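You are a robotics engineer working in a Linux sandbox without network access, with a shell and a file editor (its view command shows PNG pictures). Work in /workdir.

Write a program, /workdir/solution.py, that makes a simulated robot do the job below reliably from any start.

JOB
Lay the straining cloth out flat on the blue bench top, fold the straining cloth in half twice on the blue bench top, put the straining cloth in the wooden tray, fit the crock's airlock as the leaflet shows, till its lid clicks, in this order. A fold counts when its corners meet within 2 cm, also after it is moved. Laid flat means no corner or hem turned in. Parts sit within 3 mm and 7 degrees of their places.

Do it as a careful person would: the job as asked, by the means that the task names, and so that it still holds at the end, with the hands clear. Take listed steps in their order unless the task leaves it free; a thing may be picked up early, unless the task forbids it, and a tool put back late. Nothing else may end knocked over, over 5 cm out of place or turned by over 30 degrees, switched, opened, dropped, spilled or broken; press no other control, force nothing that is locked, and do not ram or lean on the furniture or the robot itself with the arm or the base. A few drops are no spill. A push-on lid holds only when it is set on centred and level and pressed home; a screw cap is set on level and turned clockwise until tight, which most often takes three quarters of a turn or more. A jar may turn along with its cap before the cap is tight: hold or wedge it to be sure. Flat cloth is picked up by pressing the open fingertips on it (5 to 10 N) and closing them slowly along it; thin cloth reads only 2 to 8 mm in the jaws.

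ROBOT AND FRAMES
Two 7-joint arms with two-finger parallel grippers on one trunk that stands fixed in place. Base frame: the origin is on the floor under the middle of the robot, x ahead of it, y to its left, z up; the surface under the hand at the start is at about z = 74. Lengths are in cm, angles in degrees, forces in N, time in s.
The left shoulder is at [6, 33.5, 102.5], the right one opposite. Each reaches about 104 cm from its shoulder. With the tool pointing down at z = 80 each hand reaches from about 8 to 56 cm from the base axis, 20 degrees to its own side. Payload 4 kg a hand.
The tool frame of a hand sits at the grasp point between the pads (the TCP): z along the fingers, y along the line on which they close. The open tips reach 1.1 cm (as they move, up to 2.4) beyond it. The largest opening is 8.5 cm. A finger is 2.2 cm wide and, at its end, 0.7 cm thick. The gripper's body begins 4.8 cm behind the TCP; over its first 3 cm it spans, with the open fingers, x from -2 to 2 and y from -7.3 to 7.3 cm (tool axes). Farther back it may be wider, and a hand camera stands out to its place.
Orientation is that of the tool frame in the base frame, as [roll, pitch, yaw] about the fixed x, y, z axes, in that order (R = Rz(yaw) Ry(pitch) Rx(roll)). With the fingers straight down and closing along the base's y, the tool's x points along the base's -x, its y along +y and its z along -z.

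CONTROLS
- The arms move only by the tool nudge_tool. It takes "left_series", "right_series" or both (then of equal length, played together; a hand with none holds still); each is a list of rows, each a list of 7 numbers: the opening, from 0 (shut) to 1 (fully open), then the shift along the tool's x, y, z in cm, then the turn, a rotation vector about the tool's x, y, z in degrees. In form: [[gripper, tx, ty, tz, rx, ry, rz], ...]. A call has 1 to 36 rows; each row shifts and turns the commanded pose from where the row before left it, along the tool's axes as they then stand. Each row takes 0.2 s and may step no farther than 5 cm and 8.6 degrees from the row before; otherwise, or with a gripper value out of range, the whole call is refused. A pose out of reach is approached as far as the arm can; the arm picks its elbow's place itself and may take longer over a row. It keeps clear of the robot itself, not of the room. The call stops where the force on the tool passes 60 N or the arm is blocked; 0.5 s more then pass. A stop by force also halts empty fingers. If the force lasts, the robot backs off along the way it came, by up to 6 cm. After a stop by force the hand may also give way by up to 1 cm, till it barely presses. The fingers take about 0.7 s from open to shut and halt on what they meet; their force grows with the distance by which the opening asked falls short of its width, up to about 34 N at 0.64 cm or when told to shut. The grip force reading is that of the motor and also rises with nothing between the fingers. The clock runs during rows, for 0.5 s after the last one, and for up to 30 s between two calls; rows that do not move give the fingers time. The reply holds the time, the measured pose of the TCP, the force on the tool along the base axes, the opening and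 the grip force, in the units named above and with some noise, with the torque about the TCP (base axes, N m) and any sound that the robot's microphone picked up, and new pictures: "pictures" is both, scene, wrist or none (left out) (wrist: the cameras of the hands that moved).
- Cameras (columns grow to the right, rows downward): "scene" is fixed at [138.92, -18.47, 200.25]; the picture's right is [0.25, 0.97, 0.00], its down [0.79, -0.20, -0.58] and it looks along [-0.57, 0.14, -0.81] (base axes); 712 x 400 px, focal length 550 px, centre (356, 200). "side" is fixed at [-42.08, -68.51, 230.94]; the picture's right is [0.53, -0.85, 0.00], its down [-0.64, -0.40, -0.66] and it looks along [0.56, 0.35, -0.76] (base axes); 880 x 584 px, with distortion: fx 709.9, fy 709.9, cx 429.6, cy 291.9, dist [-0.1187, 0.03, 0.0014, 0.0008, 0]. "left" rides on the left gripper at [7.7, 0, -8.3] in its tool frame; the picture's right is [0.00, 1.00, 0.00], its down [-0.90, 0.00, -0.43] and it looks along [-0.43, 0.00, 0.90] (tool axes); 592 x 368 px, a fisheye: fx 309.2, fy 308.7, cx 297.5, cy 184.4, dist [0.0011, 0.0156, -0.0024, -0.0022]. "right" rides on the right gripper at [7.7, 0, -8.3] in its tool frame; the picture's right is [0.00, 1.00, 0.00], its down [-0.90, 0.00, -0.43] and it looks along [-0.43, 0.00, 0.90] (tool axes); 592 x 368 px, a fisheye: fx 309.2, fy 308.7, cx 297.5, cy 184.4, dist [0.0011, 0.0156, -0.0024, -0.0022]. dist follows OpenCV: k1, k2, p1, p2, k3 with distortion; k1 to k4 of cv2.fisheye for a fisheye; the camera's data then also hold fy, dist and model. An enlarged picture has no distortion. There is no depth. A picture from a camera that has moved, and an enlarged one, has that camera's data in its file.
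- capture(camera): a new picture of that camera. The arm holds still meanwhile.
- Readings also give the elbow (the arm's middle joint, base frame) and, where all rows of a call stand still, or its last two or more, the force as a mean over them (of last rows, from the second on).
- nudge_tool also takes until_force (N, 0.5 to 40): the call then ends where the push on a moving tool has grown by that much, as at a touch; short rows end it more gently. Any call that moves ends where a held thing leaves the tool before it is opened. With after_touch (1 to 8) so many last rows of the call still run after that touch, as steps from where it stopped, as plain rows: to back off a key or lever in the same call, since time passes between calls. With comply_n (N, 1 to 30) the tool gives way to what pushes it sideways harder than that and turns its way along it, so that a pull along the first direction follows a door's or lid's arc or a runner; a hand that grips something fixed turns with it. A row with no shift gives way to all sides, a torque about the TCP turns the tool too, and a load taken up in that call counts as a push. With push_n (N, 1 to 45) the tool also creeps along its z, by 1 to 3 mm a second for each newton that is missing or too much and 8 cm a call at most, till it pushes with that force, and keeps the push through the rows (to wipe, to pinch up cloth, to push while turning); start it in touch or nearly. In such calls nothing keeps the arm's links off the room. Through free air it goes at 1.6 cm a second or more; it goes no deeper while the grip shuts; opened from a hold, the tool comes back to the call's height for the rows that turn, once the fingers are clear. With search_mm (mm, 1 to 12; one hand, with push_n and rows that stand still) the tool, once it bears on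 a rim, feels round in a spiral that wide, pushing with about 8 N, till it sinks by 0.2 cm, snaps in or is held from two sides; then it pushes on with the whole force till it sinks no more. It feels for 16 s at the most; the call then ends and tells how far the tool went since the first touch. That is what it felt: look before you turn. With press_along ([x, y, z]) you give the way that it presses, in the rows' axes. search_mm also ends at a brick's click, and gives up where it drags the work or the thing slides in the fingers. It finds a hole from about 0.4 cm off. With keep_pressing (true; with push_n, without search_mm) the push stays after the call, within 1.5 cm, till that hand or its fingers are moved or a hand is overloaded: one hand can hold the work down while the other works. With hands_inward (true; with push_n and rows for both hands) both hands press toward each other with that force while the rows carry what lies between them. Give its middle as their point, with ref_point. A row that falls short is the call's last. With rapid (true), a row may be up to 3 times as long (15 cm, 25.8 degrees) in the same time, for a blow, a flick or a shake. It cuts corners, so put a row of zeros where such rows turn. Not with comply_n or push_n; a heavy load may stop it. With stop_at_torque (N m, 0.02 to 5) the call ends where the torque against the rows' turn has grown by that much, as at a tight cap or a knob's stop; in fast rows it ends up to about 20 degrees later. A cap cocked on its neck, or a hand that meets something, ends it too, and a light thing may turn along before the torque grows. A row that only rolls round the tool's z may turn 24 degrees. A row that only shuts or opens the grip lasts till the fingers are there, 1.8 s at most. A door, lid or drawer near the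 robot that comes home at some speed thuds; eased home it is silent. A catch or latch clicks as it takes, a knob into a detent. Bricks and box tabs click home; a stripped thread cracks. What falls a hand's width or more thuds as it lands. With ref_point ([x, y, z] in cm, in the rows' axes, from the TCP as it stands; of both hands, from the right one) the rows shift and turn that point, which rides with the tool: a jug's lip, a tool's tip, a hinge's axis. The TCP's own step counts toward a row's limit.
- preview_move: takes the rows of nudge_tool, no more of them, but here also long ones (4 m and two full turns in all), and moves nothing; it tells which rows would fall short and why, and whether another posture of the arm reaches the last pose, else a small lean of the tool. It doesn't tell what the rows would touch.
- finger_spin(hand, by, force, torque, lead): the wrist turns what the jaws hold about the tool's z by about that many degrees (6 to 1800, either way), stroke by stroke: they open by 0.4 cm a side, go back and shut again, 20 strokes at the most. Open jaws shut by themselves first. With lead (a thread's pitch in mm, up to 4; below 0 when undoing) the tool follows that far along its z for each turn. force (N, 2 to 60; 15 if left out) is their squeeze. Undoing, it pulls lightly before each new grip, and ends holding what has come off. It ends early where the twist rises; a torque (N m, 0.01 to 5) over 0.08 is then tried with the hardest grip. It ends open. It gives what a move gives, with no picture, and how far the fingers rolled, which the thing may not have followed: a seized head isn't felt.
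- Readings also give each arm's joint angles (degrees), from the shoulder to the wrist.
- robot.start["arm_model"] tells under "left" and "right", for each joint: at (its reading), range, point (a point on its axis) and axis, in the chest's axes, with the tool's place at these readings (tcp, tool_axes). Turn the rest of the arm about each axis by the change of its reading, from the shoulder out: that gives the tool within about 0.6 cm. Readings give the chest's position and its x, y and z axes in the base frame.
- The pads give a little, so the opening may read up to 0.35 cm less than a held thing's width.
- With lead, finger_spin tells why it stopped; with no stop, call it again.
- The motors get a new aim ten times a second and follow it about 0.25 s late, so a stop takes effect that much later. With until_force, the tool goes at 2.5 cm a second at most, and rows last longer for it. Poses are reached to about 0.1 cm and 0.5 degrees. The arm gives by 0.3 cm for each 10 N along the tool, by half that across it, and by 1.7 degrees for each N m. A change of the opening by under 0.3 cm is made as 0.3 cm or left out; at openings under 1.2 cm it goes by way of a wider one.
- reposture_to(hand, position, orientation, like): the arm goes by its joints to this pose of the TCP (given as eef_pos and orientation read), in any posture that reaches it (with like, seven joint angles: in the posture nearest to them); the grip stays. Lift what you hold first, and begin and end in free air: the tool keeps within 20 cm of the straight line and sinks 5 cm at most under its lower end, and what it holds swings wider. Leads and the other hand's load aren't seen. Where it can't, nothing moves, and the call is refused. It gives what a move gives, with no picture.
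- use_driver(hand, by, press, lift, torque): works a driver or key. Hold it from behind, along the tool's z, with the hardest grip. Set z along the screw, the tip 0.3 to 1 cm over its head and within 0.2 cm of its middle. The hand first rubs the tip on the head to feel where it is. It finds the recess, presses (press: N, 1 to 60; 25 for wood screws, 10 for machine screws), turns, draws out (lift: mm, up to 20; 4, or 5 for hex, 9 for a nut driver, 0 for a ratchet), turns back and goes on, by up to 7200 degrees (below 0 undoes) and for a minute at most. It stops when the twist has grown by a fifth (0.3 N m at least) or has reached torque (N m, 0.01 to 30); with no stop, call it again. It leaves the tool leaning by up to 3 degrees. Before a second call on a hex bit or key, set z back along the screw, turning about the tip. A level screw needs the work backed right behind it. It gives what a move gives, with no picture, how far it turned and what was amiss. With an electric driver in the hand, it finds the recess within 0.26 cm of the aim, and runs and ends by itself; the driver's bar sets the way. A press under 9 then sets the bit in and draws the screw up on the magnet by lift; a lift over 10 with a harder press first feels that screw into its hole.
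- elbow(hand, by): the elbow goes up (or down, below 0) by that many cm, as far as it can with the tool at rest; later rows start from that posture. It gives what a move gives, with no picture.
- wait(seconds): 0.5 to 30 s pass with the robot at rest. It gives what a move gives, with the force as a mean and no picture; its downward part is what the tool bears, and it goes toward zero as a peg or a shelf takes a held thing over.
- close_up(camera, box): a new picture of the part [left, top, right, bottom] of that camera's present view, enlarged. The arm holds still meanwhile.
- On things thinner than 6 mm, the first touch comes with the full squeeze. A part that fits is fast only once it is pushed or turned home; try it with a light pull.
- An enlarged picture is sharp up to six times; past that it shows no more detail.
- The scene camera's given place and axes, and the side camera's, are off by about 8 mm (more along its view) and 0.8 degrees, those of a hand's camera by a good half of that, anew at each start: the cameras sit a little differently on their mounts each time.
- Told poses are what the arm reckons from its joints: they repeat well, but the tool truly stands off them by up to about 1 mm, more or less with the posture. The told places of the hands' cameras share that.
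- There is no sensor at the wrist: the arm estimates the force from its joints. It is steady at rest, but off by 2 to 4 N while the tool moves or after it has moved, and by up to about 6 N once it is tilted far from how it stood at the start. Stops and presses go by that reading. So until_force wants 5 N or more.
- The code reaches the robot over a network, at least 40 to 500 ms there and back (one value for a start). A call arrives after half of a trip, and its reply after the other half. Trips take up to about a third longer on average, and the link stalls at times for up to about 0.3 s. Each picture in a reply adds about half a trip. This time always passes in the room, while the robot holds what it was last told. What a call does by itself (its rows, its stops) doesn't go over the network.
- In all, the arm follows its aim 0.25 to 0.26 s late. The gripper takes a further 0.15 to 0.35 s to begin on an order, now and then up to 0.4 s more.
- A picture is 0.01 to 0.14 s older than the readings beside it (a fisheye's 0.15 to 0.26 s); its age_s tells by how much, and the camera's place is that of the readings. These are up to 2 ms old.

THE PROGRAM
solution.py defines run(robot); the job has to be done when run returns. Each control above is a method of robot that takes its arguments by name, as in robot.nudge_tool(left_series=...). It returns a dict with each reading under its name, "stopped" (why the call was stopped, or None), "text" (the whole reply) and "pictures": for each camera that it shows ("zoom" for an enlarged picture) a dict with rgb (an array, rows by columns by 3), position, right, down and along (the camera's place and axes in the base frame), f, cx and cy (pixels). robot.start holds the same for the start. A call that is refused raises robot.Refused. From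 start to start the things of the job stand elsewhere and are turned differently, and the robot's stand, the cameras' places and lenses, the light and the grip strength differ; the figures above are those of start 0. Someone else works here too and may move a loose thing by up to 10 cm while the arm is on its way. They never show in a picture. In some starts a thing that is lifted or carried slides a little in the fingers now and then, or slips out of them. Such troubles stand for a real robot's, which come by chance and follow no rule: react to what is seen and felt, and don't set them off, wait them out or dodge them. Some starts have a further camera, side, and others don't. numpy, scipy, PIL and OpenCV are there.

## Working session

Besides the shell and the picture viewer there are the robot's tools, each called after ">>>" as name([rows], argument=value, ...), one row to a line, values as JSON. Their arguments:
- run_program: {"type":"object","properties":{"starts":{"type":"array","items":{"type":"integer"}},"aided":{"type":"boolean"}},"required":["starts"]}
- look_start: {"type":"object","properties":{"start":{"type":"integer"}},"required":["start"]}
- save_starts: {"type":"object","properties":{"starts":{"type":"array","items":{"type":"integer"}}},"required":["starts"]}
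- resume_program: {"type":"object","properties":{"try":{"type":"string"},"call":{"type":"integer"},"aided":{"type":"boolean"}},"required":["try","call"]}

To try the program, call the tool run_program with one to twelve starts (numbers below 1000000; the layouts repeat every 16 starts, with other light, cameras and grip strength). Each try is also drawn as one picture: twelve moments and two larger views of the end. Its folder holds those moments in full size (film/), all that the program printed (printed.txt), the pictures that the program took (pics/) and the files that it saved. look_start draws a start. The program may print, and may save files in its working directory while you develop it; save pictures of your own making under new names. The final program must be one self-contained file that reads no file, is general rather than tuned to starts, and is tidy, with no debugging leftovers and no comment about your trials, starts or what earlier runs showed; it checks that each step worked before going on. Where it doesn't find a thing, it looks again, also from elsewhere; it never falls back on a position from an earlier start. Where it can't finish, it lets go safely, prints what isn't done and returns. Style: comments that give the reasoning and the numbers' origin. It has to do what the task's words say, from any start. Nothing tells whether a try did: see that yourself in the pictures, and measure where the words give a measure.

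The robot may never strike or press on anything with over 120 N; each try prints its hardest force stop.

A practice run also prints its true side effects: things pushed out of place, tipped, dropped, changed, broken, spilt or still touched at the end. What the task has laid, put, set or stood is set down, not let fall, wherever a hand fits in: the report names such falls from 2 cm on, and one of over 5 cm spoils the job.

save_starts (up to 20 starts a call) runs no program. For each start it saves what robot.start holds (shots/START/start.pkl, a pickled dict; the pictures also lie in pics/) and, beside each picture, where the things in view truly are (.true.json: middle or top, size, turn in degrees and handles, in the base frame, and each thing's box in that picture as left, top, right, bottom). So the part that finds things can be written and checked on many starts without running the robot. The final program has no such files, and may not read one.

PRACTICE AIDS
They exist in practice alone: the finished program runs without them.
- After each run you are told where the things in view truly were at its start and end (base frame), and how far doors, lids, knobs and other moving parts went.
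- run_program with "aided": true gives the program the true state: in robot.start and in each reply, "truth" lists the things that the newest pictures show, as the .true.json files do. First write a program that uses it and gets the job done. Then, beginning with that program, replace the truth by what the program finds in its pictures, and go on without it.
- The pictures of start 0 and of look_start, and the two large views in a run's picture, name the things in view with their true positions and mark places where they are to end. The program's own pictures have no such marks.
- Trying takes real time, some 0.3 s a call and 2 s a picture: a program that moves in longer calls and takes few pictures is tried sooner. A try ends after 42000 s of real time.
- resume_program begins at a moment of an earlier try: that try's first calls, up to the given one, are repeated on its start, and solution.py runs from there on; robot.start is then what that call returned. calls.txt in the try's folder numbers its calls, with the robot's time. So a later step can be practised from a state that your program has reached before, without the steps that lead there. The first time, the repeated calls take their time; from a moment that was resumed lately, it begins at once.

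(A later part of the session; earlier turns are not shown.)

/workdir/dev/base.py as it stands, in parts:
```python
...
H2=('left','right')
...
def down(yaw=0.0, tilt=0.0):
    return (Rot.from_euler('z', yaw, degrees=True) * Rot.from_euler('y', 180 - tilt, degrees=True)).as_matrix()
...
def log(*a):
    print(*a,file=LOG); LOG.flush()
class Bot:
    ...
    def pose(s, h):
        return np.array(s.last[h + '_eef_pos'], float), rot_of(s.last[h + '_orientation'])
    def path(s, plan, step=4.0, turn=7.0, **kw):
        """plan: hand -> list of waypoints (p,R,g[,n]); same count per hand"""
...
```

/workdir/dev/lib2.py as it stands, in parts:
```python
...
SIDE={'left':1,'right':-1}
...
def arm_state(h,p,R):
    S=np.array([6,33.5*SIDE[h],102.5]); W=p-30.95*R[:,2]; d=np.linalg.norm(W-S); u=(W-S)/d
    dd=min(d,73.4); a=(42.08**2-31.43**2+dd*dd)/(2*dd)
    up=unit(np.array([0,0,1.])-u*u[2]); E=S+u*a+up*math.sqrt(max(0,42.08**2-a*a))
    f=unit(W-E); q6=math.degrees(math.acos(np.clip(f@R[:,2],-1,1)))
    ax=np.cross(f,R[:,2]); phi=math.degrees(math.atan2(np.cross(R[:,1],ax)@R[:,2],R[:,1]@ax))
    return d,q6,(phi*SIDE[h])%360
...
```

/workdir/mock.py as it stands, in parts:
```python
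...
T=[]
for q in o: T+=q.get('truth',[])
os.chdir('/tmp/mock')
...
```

```bash
cd /workdir; cat > dev/e6.py <<'E'
def short(r):
    return ' | '.join(l for l in r['text'].split('\n') if not any(l.startswith(k) for k in ('left_','right_','chest','time','left joints','right joints')))
def run(robot):
    b = Bot(robot)
    def go(tag,plan,**k):
        want={h:w[-1] for h,w in plan.items()}
        b.path(plan,**k)
        for h,w in want.items():
            p,R=b.pose(h); e=np.linalg.norm(p-w[0]); a=np.degrees(Rot.from_matrix(R.T@w[1]).magnitude())
            log(tag,h[0],'t',b.last['time'],'err %.1f %.1f'%(e,a),[round(x) for x in b.last[h+'_joint angles']],[round(x) for x in b.last[h+'_elbow']],np.round(arm_state(h,w[0],w[1])))
            if e>1 or a>2: b.cmd[h]=(p,R)
        s=short(b.last)
        if s: log('   ',s[:400])
    for t in (0,15,30,45):
        go('near%d'%t,{h:[([38,-13+14*SIDE[h],92],down(0,t),0.4),([38,-13+14*SIDE[h],79],down(0,t),0.4)] for h in H2})
    go('home',{h:[([45,-10+18*SIDE[h],95],down(0,0),0.4)] for h in H2})
    for yaw in (0,90):
        go('home',{h:[([55,-10+14*SIDE[h],90],down(yaw*SIDE[h],0),0.4)] for h in H2})
        for w in (20,17,14,11):
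            go('sep%d y%d'%(w,yaw),{h:[([55,-10+w/2*SIDE[h],90],down(yaw*SIDE[h],0),0.4)] for h in H2})
        go('home',{h:[([55,-10+16*SIDE[h],90],down(yaw*SIDE[h],0),0.4)] for h in H2})
    go('home',{h:[([55,-10+16*SIDE[h],90],down(0,0),0.4)] for h in H2})
    for w in (20,16,13):
        go('xsep%d'%w,{'left':[([46,-18,88],down(0,0),0.4)],'right':[([46+w,-18,88],down(0,0),0.4)]}) if w!=20 else go('xsep20',{'left':[([46,2,88],down(0,0),0.4),([46,-18,88],down(0,0),0.4)],'right':[([66,-26,88],down(0,0),0.4),([66,-18,88],down(0,0),0.4)]})
E
cat dev/base.py dev/lib2.py dev/e6.py > solution.py; python3 - <<'E'
import re
s=open('mock.py').read().replace("'truth',[])","'truth',[])")
open('mock.py','w').write(s)
E
python3 mock.py
```

```text
ok 33.7
```

>>> run_program(starts=[9])

```text
start 9: the program ran to its end; ended at 40 s after 21 calls; force stops 0; side effects: none; picture: runs/007_start9/film.png
truly, at the start (base frame, cm): straining cloth middle [62.7, -8.9, 75.9], its own corners [[54.6, -5.9, 74.1], [53.5, -15.1, 75.2], [69.6, -15.1, 74.1], [62.3, -5.8, 77.5]], 25% lying open; blue bench top top [72.0, -9.9, 74.0], turned -90.0 degrees; wooden tray top [64.2, -51.4, 74.4], turned -71.0 degrees; cider crock middle [73.4, 18.1, 81.6], turned 141.0 degrees; green neck ring middle [61.3, 39.7, 74.5], turned -101.0 degrees; rubber bung middle [56.4, 29.4, 75.4], turned -124.0 degrees; airlock cup middle [72.1, 35.0, 77.5], turned -158.0 degrees; yellow float middle [40.8, 22.2, 76.0], turned 87.0 degrees; red airlock lid middle [60.4, 19.6, 75.1], turned -32.0 degrees; drilled block middle [45.5, 31.1, 75.5], turned -90.0 degrees
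truly, at the end (base frame, cm): straining cloth middle [62.7, -8.9, 75.9], its own corners [[54.6, -5.9, 74.1], [53.5, -15.1, 75.2], [69.6, -15.1, 74.1], [62.3, -5.8, 77.5]], 25% lying open; blue bench top top [72.0, -9.9, 74.0], turned -90.0 degrees; wooden tray top [64.2, -51.4, 74.4], turned -71.0 degrees; cider crock middle [73.4, 18.1, 81.6], turned 141.0 degrees; green neck ring middle [61.3, 39.7, 74.5], turned -101.0 degrees; rubber bung middle [56.4, 29.4, 75.4], turned -124.0 degrees; airlock cup middle [72.1, 35.0, 77.5], turned -158.0 degrees; yellow float middle [40.8, 22.2, 76.0], turned 87.0 degrees; red airlock lid middle [60.4, 19.6, 75.1], turned -32.0 degrees; wooden tray middle [64.2, -51.4, 75.7], turned -71.0 degrees
```

```bash
cd /workdir; cat runs/007_start9/log.txt
```

```text
near0 l t 3.3 err 0.0 0.1 [31, 41, -21, 104, 22, 39, 116] [30, 19, 134] [46. 37. 45.]
near0 r t 3.3 err 0.1 0.2 [-22, 39, -46, 127, 52, 35, 117] [30, -44, 135] [33. 22. 11.]
near15 l t 6.4 err 0.0 0.1 [48, 37, -8, 115, 41, 25, 90] [23, 15, 136] [41. 23. 82.]
near15 r t 6.4 err 0.1 0.0 [-8, 31, -29, 142, 104, 19, 62] [27, -37, 139] [ 26.   6. 154.]
near30 l t 9.3 err 9.8 0.3 [64, 24, 2, 119, 52, 33, 74] [14, 18, 141] [ 37.  27. 140.]
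near30 r t 9.3 err 12.4 0.2 [-33, 3, -53, 145, 70, 13, 94] [7, -35, 145] [ 18.  43. 187.]
    right hand out of reach, approached as far as the arm can: row 5 (row 5: joint 4 at its end (1 is at the shoulder); short by 2.6 cm and 0.0 degrees)
near45 l t 11.3 err 10.8 9.9 [70, 24, 5, 121, 60, 34, 63] [12, 17, 141] [ 34.  43. 170.]
near45 r t 11.3 err 12.4 14.7 [-48, 7, -70, 145, 78, 17, 86] [8, -37, 144] [ 12. 103. 210.]
    right hand out of reach, approached as far as the arm can: row 1 (row 1: joint 4 at its end (1 is at the shoulder); short by 0.2 cm and 5.0 degrees)
home l t 13.8 err 0.2 0.2 [14, 29, -28, 90, 14, 65, 135] [26, 29, 140] [52. 63. 33.]
home r t 13.8 err 0.1 0.2 [-40, 38, -76, 103, 40, 71, 133] [25, -50, 136] [46. 58.  8.]
home l t 15.9 err 0.2 0.2 [18, 45, -25, 71, 19, 68, 137] [34, 25, 133] [60. 66. 31.]
home r t 15.9 err 0.2 0.2 [-23, 50, -64, 87, 47, 73, 132] [35, -46, 130] [53. 58. 11.]
sep20 y0 l t 17.8 err 0.1 0.2 [22, 48, -25, 65, 19, 71, 134] [35, 22, 131] [62. 69. 34.]
sep20 y0 r t 17.8 err 0.1 0.2 [-18, 50, -63, 85, 46, 73, 129] [36, -44, 130] [54. 59. 15.]
sep17 y0 l t 18.8 err 0.1 0.3 [24, 49, -25, 63, 20, 72, 133] [35, 21, 130] [63. 71. 36.]
sep17 y0 r t 18.8 err 0.1 0.3 [-16, 51, -63, 84, 46, 74, 128] [37, -43, 130] [54. 59. 17.]
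sep14 y0 l t 19.9 err 0.2 0.3 [26, 50, -25, 60, 20, 74, 132] [35, 20, 130] [64. 72. 37.]
sep14 y0 r t 19.9 err 0.1 0.3 [-14, 51, -62, 83, 46, 74, 127] [37, -41, 129] [55. 60. 19.]
sep11 y0 l t 20.9 err 1.1 0.7 [25, 50, -25, 60, 19, 73, 133] [35, 20, 129] [65. 73. 38.]
sep11 y0 r t 20.9 err 1.1 0.8 [-13, 51, -62, 83, 46, 73, 126] [37, -41, 129] [55. 60. 20.]
home l t 23.1 err 1.2 0.9 [17, 44, -26, 72, 20, 68, 136] [34, 25, 133] [59. 65. 29.]
home r t 23.1 err 1.1 0.9 [-24, 50, -65, 88, 47, 73, 134] [34, -47, 130] [53. 58.  9.]
home l t 26.5 err 0.1 0.3 [29, 42, -3, 72, 2, 66, 58] [31, 20, 134] [ 60.  66. 121.]
home r t 26.5 err 0.0 0.1 [-15, 41, -43, 87, 30, 64, 55] [32, -41, 135] [ 53.  58. 101.]
sep20 y90 l t 27.6 err 0.1 0.3 [32, 45, -3, 66, 3, 69, 54] [31, 17, 132] [ 62.  69. 124.]
sep20 y90 r t 27.6 err 0.0 0.3 [-10, 42, -43, 86, 30, 65, 52] [33, -38, 134] [ 54.  59. 105.]
sep17 y90 l t 28.6 err 0.9 1.6 [32, 45, -4, 66, 2, 68, 55] [32, 18, 132] [ 63.  71. 126.]
sep17 y90 r t 28.6 err 0.9 1.5 [-10, 42, -43, 85, 29, 64, 52] [33, -38, 134] [ 54.  59. 107.]
sep14 y90 l t 29.6 err 2.0 4.2 [30, 45, -5, 67, 1, 65, 55] [32, 19, 132] [ 64.  72. 127.]
sep14 y90 r t 29.6 err 2.0 4.2 [-12, 42, -44, 85, 28, 62, 52] [33, -39, 134] [ 55.  60. 109.]
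sep11 y90 l t 30.7 err 3.5 5.0 [30, 44, -6, 68, 0, 65, 56] [32, 19, 133] [ 65.  73. 128.]
sep11 y90 r t 30.7 err 3.0 5.2 [-12, 42, -44, 86, 27, 61, 52] [33, -40, 134] [ 55.  60. 110.]
    left hand out of reach, approached as far as the arm can: row 1 (row 1: the arm would meet the other arm; short by 2.6 cm and 3.0 degrees) | right hand out of reach, approached as far as the arm can: row 1 (row 1: the arm would meet the other arm; short by 2.3 cm and 3.0 degrees)
home l t 31.9 err 3.0 5.4 [33, 44, -2, 67, 6, 72, 55] [31, 18, 133] [ 59.  65. 119.]
home r t 31.9 err 2.9 6.0 [-9, 40, -41, 86, 33, 68, 52] [32, -38, 135] [53. 58. 99.]
home l t 35.3 err 0.1 0.8 [16, 44, -25, 74, 19, 67, 138] [34, 26, 133] [59. 65. 29.]
home r t 35.3 err 0.1 0.5 [-26, 50, -64, 88, 46, 73, 135] [34, -47, 130] [53. 58.  9.]
xsep20 l t 37.8 err 0.4 1.1 [44, 58, -24, 48, 21, 78, 118] [32, 9, 125] [67. 76. 52.]
xsep20 r t 37.8 err 0.2 1.0 [-6, 62, -58, 58, 50, 82, 140] [42, -38, 123] [64. 71. 14.]
xsep16 l t 38.8 err 0.3 0.7 [44, 57, -24, 48, 21, 78, 118] [32, 9, 125] [67. 76. 52.]
xsep16 r t 38.8 err 0.2 0.9 [-10, 58, -60, 70, 50, 78, 134] [41, -40, 125] [60. 65. 15.]
xsep13 l t 39.8 err 0.9 1.8 [45, 56, -23, 52, 22, 75, 116] [31, 9, 126] [67. 76. 52.]
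xsep13 r t 39.8 err 0.6 1.6 [-12, 57, -60, 74, 48, 77, 132] [40, -41, 126] [58. 61. 16.]
```

```bash
cd /workdir; ls; ls dev runs; cat dev/base.py
```

```text
dev
log.txt
mock.py
mont.py
pics
runs
shots
show.py
solution.py
start0
t1.py
v
dev:
base.py
e1.py
e2.py
e3.py
e4.py
e5.py
e6.py
lib2.py

runs:
002_start0
003_start2
004_start0
004_start12
004_start14
004_start3
004_start7
004_start9
005_start10
005_start12
005_start2
005_start8
006_start0
006_start1
006_start12
006_start14
006_start2
006_start3
006_start4
006_start5
006_start6
006_start7
006_start8
006_start9
007_start9
import math, pickle
import numpy as np
import cv2
from scipy.spatial.transform import Rotation as Rot
H2=('left','right')
def rot_of(rpy):
    return Rot.from_euler('xyz', rpy, degrees=True).as_matrix()
def down(yaw=0.0, tilt=0.0):
    return (Rot.from_euler('z', yaw, degrees=True) * Rot.from_euler('y', 180 - tilt, degrees=True)).as_matrix()
def tip_len(gap):
    return float(np.interp(gap,[0,2.6,4.24,6.45,8.53],[2.4,2.38,2.22,1.79,1.09]))
LOG=open('log.txt','w')
def log(*a):
    print(*a,file=LOG); LOG.flush()
class Bot:
    def __init__(s, robot):
        s.r = robot; s.last = robot.start
        s.g = {h: min(1, s.last[h + '_finger_gap'] / 8.5) for h in H2}
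        for h in H2:
            if s.g[h]<0.1: s.g[h]=0
        s.cmd = {h: s.pose(h) for h in H2}
    def pose(s, h):
        return np.array(s.last[h + '_eef_pos'], float), rot_of(s.last[h + '_orientation'])
    def path(s, plan, step=4.0, turn=7.0, **kw):
        """plan: hand -> list of waypoints (p,R,g[,n]); same count per hand"""
        rows = {h: [] for h in plan}
        for k in range(len(next(iter(plan.values())))):
            n = 1
            for h, w in plan.items():
                p0, R0 = s.cmd[h]; w=w[k]
                p = p0 if w[0] is None else np.array(w[0], float); R = R0 if w[1] is None else w[1]
                a = np.degrees(Rot.from_matrix(R0.T @ R).magnitude())
                n = max(n, math.ceil(np.linalg.norm(p - p0) / step), math.ceil(a / turn), w[3] if len(w)>3 else 1)
            for h, w in plan.items():
                p0, R0 = s.cmd[h]; w=w[k]
                p = p0 if w[0] is None else np.array(w[0], float); R = R0 if w[1] is None else w[1]
                g = s.g[h] if w[2] is None else w[2]
                rv = Rot.from_matrix(R0.T @ R).as_rotvec() / n; Rc = R0
                for i in range(n):
                    rows[h].append([float(g), *map(float, Rc.T @ (p - p0) / n), *map(float, np.degrees(rv))])
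                    Rc = Rc @ Rot.from_rotvec(rv).as_matrix()
                s.cmd[h] = (p, R); s.g[h] = g
        n = len(next(iter(rows.values())))
        pics = kw.pop('pictures', None)
        for i in range(0, n, 36):
            k2 = dict(kw)
            if pics and i + 36 >= n: k2['pictures'] = pics
            s.last = s.r.nudge_tool(**{h + '_series': r[i:i + 36] for h, r in rows.items()}, **k2)
            if s.last['stopped']: break
        if s.last['stopped'] or 'push_n' in kw:
            for h in plan:
                p, R = s.pose(h)
                f = np.array(s.last[h + '_contact_force'])
                s.cmd[h] = (p - 0.04 * R[:, 2] * (f @ R[:, 2]), s.cmd[h][1] if 'push_n' in kw or 'until_force' in kw else R)
        return s.last
    def move(s, h, p, R=None, g=None, **kw):
        return s.path({h: [(p, R, g)]}, **kw)
def truth(rep):
    return {t['name'] + ('_top' if 'top' in t else ''): t for t in rep['truth']}
def st(b, tag='', hs=H2):
    r = b.last
    for h in hs:
        log(tag, h[0], 't', r['time'], r[h + '_eef_pos'], [round(x) for x in r[h + '_orientation']], 'F', r[h + '_contact_force'], 'gap', r[h + '_finger_gap'], r[h + '_gripper_force'], (r['stopped'] or '')[:60])
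def cloth(rep):
    for t in rep.get('truth', []):
        if 'cloth' in t['name']:
            return t
def cl(b, tag='', cam='side'):
    r=b.r.capture(camera=cam); c=cloth(r)
    if c is None: r=b.r.capture(camera='scene'); c=cloth(r)
    log(tag, c['own_corners'], 'top', c['top_z'], 'open', c['lies_open'])
    return np.array(c['own_corners'])
def project(pic, P):
    P = np.atleast_2d(P) - pic['position']
    x, y, z = P @ pic['right'], P @ pic['down'], P @ pic['along']
    if pic.get('model') == 'fisheye':
        r = np.hypot(x, y) + 1e-9; t = np.arctan2(r, z); k = pic['dist']
        s = t * (1 + k[0]*t**2 + k[1]*t**4 + k[2]*t**6 + k[3]*t**8) / r
        return np.c_[pic['cx'] + pic['f']*x*s, pic['cy'] + pic['fy']*y*s]
    return np.c_[pic['cx'] + pic['f']*x/z, pic['cy'] + pic['f']*y/z]
def hand_pic(b, h):
    p, R = b.pose(h); q = dict(f=309.2,fy=308.7,cx=297.5,cy=184.4,dist=[0,0.0156,0,0],model='fisheye')
    q['position'] = p + R @ [7.7,0,-8.3]; q['right'] = R @ [0,1,0]; q['down'] = R @ [-0.903,0,-0.43]; q['along'] = R @ [-0.43,0,0.903]
    return q
def zoom_at(b, h, P, half):
    q = hand_pic(b, h); u, v = project(q, P)[0]
    s = half / np.linalg.norm(np.array(P) - q['position']) * q['f']
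    H, W = 368,592
    box = [int(max(0,u-s)), int(max(0,v-s)), int(min(W,u+s)), int(min(H,v+s))]
    return b.r.close_up(camera=h, box=box)
def tcp_for(xy, R, gap, z):
    """TCP such that the lowest tip edge is at (xy,z)"""
    tip = R[:,2]*tip_len(gap)
    lean = R[2,0]
    low = -R[:,0]*1.1*np.clip(lean/0.1,-1,1)
    return np.array([xy[0],xy[1],z]) - tip - low
def pinch(b, spots, gap=3.4, push=7, steps=(0.75,0.5,0.25,0), z0=82):
    """spots: hand->(xy,R)"""
    g=gap/8.5
    b.path({h:[(tcp_for(xy,R,gap,z0),R,g),(tcp_for(xy,R,gap,74.6),R,g)] for h,(xy,R) in spots.items()}, step=3)
    b.path({h:[(None,None,g,6)] for h in spots}, push_n=push, press_along=[float(x) for x in next(iter(spots.values()))[1].T@[0,0,-1]]); st(b,'push',spots)
    b.path({h:[(None,None,g*k) for k in steps]+[(None,None,0,2)] for h in spots}, push_n=push, press_along=[float(x) for x in next(iter(spots.values()))[1].T@[0,0,-1]]); st(b,'shut',spots)
def ortho(pic, x0, x1, y0, y1, z=74.1, ppc=10):
    xs=np.arange(x0,x1,1/ppc); ys=np.arange(y0,y1,1/ppc)
    X,Y=np.meshgrid(xs,ys,indexing='ij')
    uv=project(pic,np.c_[X.ravel(),Y.ravel(),np.full(X.size,z)]).reshape(*X.shape,2).astype(np.float32)
    return cv2.remap(pic['rgb'],uv[...,0],uv[...,1],cv2.INTER_LINEAR,borderMode=cv2.BORDER_CONSTANT)
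```

```bash
cd /workdir; cat dev/lib2.py; cat mont.py show.py
```

```text
from scipy import ndimage as ndi
SIDE={'left':1,'right':-1}
CW,CL=34.4,38.5
def unit(v): 
    v=np.array(v,float); return v/np.linalg.norm(v)
def dirv(a): return np.array([math.cos(math.radians(a)),math.sin(math.radians(a))])
def ang(v): return math.degrees(math.atan2(v[1],v[0]))
def wrap(a): return (a+180)%360-180
def arm_state(h,p,R):
    S=np.array([6,33.5*SIDE[h],102.5]); W=p-30.95*R[:,2]; d=np.linalg.norm(W-S); u=(W-S)/d
    dd=min(d,73.4); a=(42.08**2-31.43**2+dd*dd)/(2*dd)
    up=unit(np.array([0,0,1.])-u*u[2]); E=S+u*a+up*math.sqrt(max(0,42.08**2-a*a))
    f=unit(W-E); q6=math.degrees(math.acos(np.clip(f@R[:,2],-1,1)))
    ax=np.cross(f,R[:,2]); phi=math.degrees(math.atan2(np.cross(R[:,1],ax)@R[:,2],R[:,1]@ax))
    return d,q6,(phi*SIDE[h])%360
def hand_balls(gap):
    t=tip_len(gap); o=[]
    for s in (1,-1):
        o+=[(0,s*(gap/2+0.3),t-0.8,1.1),(0,s*(gap/2+0.6),t-2.5,1.3),(0,s*(gap/2+1.3),t-4.5,1.7),(0,s*(3.6+gap*0.2),-5.0,2.0),(0,s*(3.6+gap*0.2),-7,2.1)]
    o+=[(0,0,-9,4.0),(0,0,-13,4.5),(0,0,-18,4.7),(0,0,-24,4.7),(0,0,-30,5),(8.2,0,-9.5,3.0),(5.5,2.5,-15.5,3),(5.5,-2.5,-15.5,3)]
    return np.array(o)
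def clearance(p,R,gap,obst):
    B=hand_balls(gap); P=p+B[:,:3]@R.T; c=99
    for (x,y,r,top) in obst:
        dh=np.hypot(P[:,0]-x,P[:,1]-y)-r; dv=P[:,2]-top
        d=np.where((dh>0)&(dv>0),np.hypot(dh,dv),np.maximum(dh,dv))-B[:,3]
        c=min(c,d.min())
    return c
def reach_tilt(h,xy,z,yaw,t0=0,lim=69):
    for t in range(t0,60,2):
        R=down(yaw,t)
        if arm_state(h,tcp_for(xy,R,0,z),R)[0]<lim: return t
    return 60
def chroma(im):
    f=cv2.GaussianBlur(im.astype(np.float32),(0,0),1.0)+3
    return np.log(f[...,2]/f[...,0]),np.log(f[...,1]/f[...,0]),f
class Map:
    def __init__(s,pic,c,half,z=74.2,ppc=10):
        s.o=np.array([c[0]-half,c[1]-half]); s.ppc=ppc
        s.im=ortho(pic,s.o[0],s.o[0]+2*half,s.o[1],s.o[1]+2*half,z,ppc)
    def xy(s,ij): return s.o+np.asarray(ij)/s.ppc
    def ij(s,xy): return (np.asarray(xy)-s.o)*s.ppc
    def at(s,m,xy):
        ij=s.ij(xy); return ndi.map_coordinates(m.astype(np.float32),[ij[...,0],ij[...,1]],order=0)
def disk(r): return cv2.getStructuringElement(cv2.MORPH_ELLIPSE,(2*r+1,2*r+1))
def cloth_mask(M,c,edge):
    br,gr,f=chroma(M.im)
    valid=M.im.max(2)>0; valid[:max(0,int(M.ij([edge+0.5,0])[0]))]=0
    red=(gr<-0.35)&(br-gr>-0.3)&valid&(f.max(2)>60)
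    red=cv2.morphologyEx(red.astype(np.uint8),cv2.MORPH_OPEN,disk(1))>0
    near=(cv2.dilate(red.astype(np.uint8),disk(10))>0)&(gr>-0.2)&valid
    cb=np.median(br[near]); cg=np.median(gr[near]); bb=np.percentile(br[valid],75); D=bb-cb
    cream=(br<cb+0.3*D)&(gr>cg-0.13)&(gr<cg+0.12)&(f.max(2)>70)&valid
    sure=cv2.morphologyEx((red|cream).astype(np.uint8),cv2.MORPH_CLOSE,disk(3))
    core,n=ndi.label(cv2.erode(ndi.binary_fill_holes(sure).astype(np.uint8),disk(10)))
    k=np.bincount(core[(core>0)&near]).argmax()
    zone=cv2.dilate((core==k).astype(np.uint8),disk(24))>0
    mk=np.zeros(br.shape,np.int32)
    other=(br>cb+0.55*D)|~valid|~zone|(cv2.erode(((gr<cg-0.17)&~red).astype(np.uint8),disk(4))>0)
    mk[other]=1; mk[(cv2.erode(sure,disk(1))>0)&zone]=2
    mk=cv2.watershed(np.ascontiguousarray(M.im),mk)
    m=cv2.morphologyEx((mk==2).astype(np.uint8),cv2.MORPH_OPEN,disk(2))
    lab,n=ndi.label(m); m=ndi.binary_fill_holes(lab==np.bincount(lab[(core==k)&(lab>0)]).argmax())
    return m,red&(cv2.erode(m.astype(np.uint8),disk(1))>0)
def hem_ends(M,m,red):
    from scipy.cluster.hierarchy import linkage,fcluster
    P=M.xy(np.argwhere(red[::2,::2])*2); Z=linkage(P,'single')
    lab=fcluster(Z,max(4.5,Z[-1,2]-0.01),'distance'); best=None
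    for k in set(lab):
        Q=P[lab==k]; D=np.linalg.norm(Q[:,None]-Q[None],axis=2); i,j=np.unravel_index(D.argmax(),D.shape)
        if best is None or D[i,j]>best[0]:
            e=[]
            for q in (i,j):
                a=Q[D[q]<2.5].mean(0); bq=Q[D[q]<6].mean(0); u=unit(a-bq+1e-3*(Q[q]-Q.mean(0))); e.append((a-0.3*u,u))
            best=(D[i,j],e)
    return sorted(best[1],key=lambda p:-p[0][1])
def pinch_site(h,M,m,tip,gap,obst):
    """nearest place to tip where both fingertips rest on cloth"""
    tip,out=tip
    gx=np.arange(-6,6.01,0.3); C=tip+np.stack(np.meshgrid(gx,gx),-1).reshape(-1,2)
    best=None
    for yaw in np.arange(-30,121,15)*SIDE[h]:
        u=dirv(yaw); v=dirv(yaw+90)
        foot=np.array([a*u+s*(gap/2+0.6)*v for s in(1,-1) for a in(-0.7,0,0.7)]+[k*v for k in(-1,0,1)])
        ok=M.at(m,C[:,None]+foot[None]).min(1)>0
        if not ok.any(): continue
        d=np.linalg.norm(C-tip,axis=1)+99*~ok; c=C[d.argmin()]
        for tilt in (0,10,20,30):
            R=down(yaw,tilt); p=tcp_for(c,R,gap,74); dd,q6,phi=arm_state(h,p,R)
            cost=d.min()+1.5*abs(v@out)+0.02*tilt+0.004*abs(yaw)+3*max(0,dd-69)+0.3*max(0,10-phi)+9*(phi>250)+0.1*max(0,20-q6)+2*max(0,1.5-clearance(p,R,gap,obst))
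            cost+=0.3*max(0,-SIDE[h]*(-R[1,2])*25-2)
            if best is None or cost<best[0]: best=(cost,c,yaw,tilt)
    return best
def pinch2(b,spots,gap,push=7,z0=82,anchor=None,nst=3):
    """spots: hand->(xy,R); anchor: hand->unit xy vector toward the finger that stays"""
    g=gap/8.5
    b.path({h:[(tcp_for(xy,R,gap,z0),R,g),(tcp_for(xy,R,gap,74.4),R,g)] for h,(xy,R) in spots.items()}, step=3)
    pa=[float(x) for x in unit(np.mean([R.T@[0,0,-1] for _,R in spots.values()],0))]
    plan={}
    for h in spots:
        p=b.cmd[h][0].copy(); w=[(None,None,g,5)]
        for k in range(nst):
            if anchor: p=p+np.r_[anchor[h],0]*gap/2/nst; w.append((p,None,None))
            w.append((None,None,g*(1-(k+1)/nst)))
        plan[h]=w+[(None,None,0,1)]
    b.path(plan,push_n=push,press_along=pa); st(b,'shut',spots)
    for h,(xy,R) in spots.items():
        b.cmd[h]=(b.cmd[h][0],R)
def tipxy(b,h):
    p,R=b.cmd[h]; return (p+R[:,2]*2.4)[:2]
def tcp_mid(xy,R,z):
    """TCP such that the middle of the shut tips is over xy and lowest edge at z"""
    p=np.r_[xy,z]-R[:,2]*2.4; p[2]+=1.1*abs(R[2,0]); return p
CROCKS=[(62.9,17.5),(70.9,22.9),(74.3,15.8),(71.4,21.3),(73.3,20.7),(69.8,44.1),(63.5,31.7),(70.5,38.8),(66,16.4),(73.4,18.1),(72.6,26.8),(69.7,7.4),(72.3,18.3),(67.6,15.7),(68.7,12.4),(64.2,12.6)]
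import sys, cv2, numpy as np
def mont(files, cols, out, scale=1.0, labels=None):
    ims=[cv2.imread(f) if isinstance(f,str) else f for f in files]
    ims=[cv2.resize(i,None,fx=scale,fy=scale,interpolation=cv2.INTER_AREA if scale<1 else cv2.INTER_CUBIC) for i in ims]
    h=max(i.shape[0] for i in ims); w=max(i.shape[1] for i in ims)
    rows=(len(ims)+cols-1)//cols
    M=np.zeros((rows*h,cols*w,3),np.uint8)
    for k,i in enumerate(ims):
        i=i.copy()
        lab=labels[k] if labels else (files[k].split('/')[-1] if isinstance(files[k],str) else str(k))
        cv2.putText(i,str(lab),(4,16),0,0.5,(0,255,255),1)
        M[k//cols*h:k//cols*h+i.shape[0],k%cols*w:k%cols*w+i.shape[1]]=i
    cv2.imwrite(out,M)
if __name__=='__main__':
    mont(sys.argv[4:],int(sys.argv[2]),sys.argv[1],float(sys.argv[3]))
import sys,pickle,glob
exec(open('dev/base.py').read().replace("open('log.txt','w')","None")+open('dev/lib2.py').read()); from mont import *
run=sys.argv[1]; tags=sys.argv[2].split(','); half=float(sys.argv[3]); px=int(sys.argv[4]); cols=int(sys.argv[5])
ims=[];labs=[]
ds=sorted(glob.glob('runs/%s_*'%run),key=lambda d:int(d.split('start')[1].split('_')[0]))
for tag in tags:
  for d in ds:
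    try: R=dict(pickle.load(open(d+'/rec.pkl','rb')))
    except Exception: R={}
    labs.append(d.split('start')[1]+' '+tag)
    if tag not in R: ims.append(np.zeros((px,px,3),np.uint8)); continue
    r=R[tag]; t=cloth(r); M=Map(list(r['pictures'].values())[0],t['centre'],half,ppc=px/2/half); im=M.im[:,:,::-1].copy()
    for i,q in enumerate(t['own_corners']): cv2.circle(im,M.ij(q[:2])[::-1].astype(int),2,[(255,0,255),(255,0,0),(0,160,0),(0,0,0)][i],-1)
    ims.append(im)
mont(ims,cols,'v/a.png',1,labs)
```

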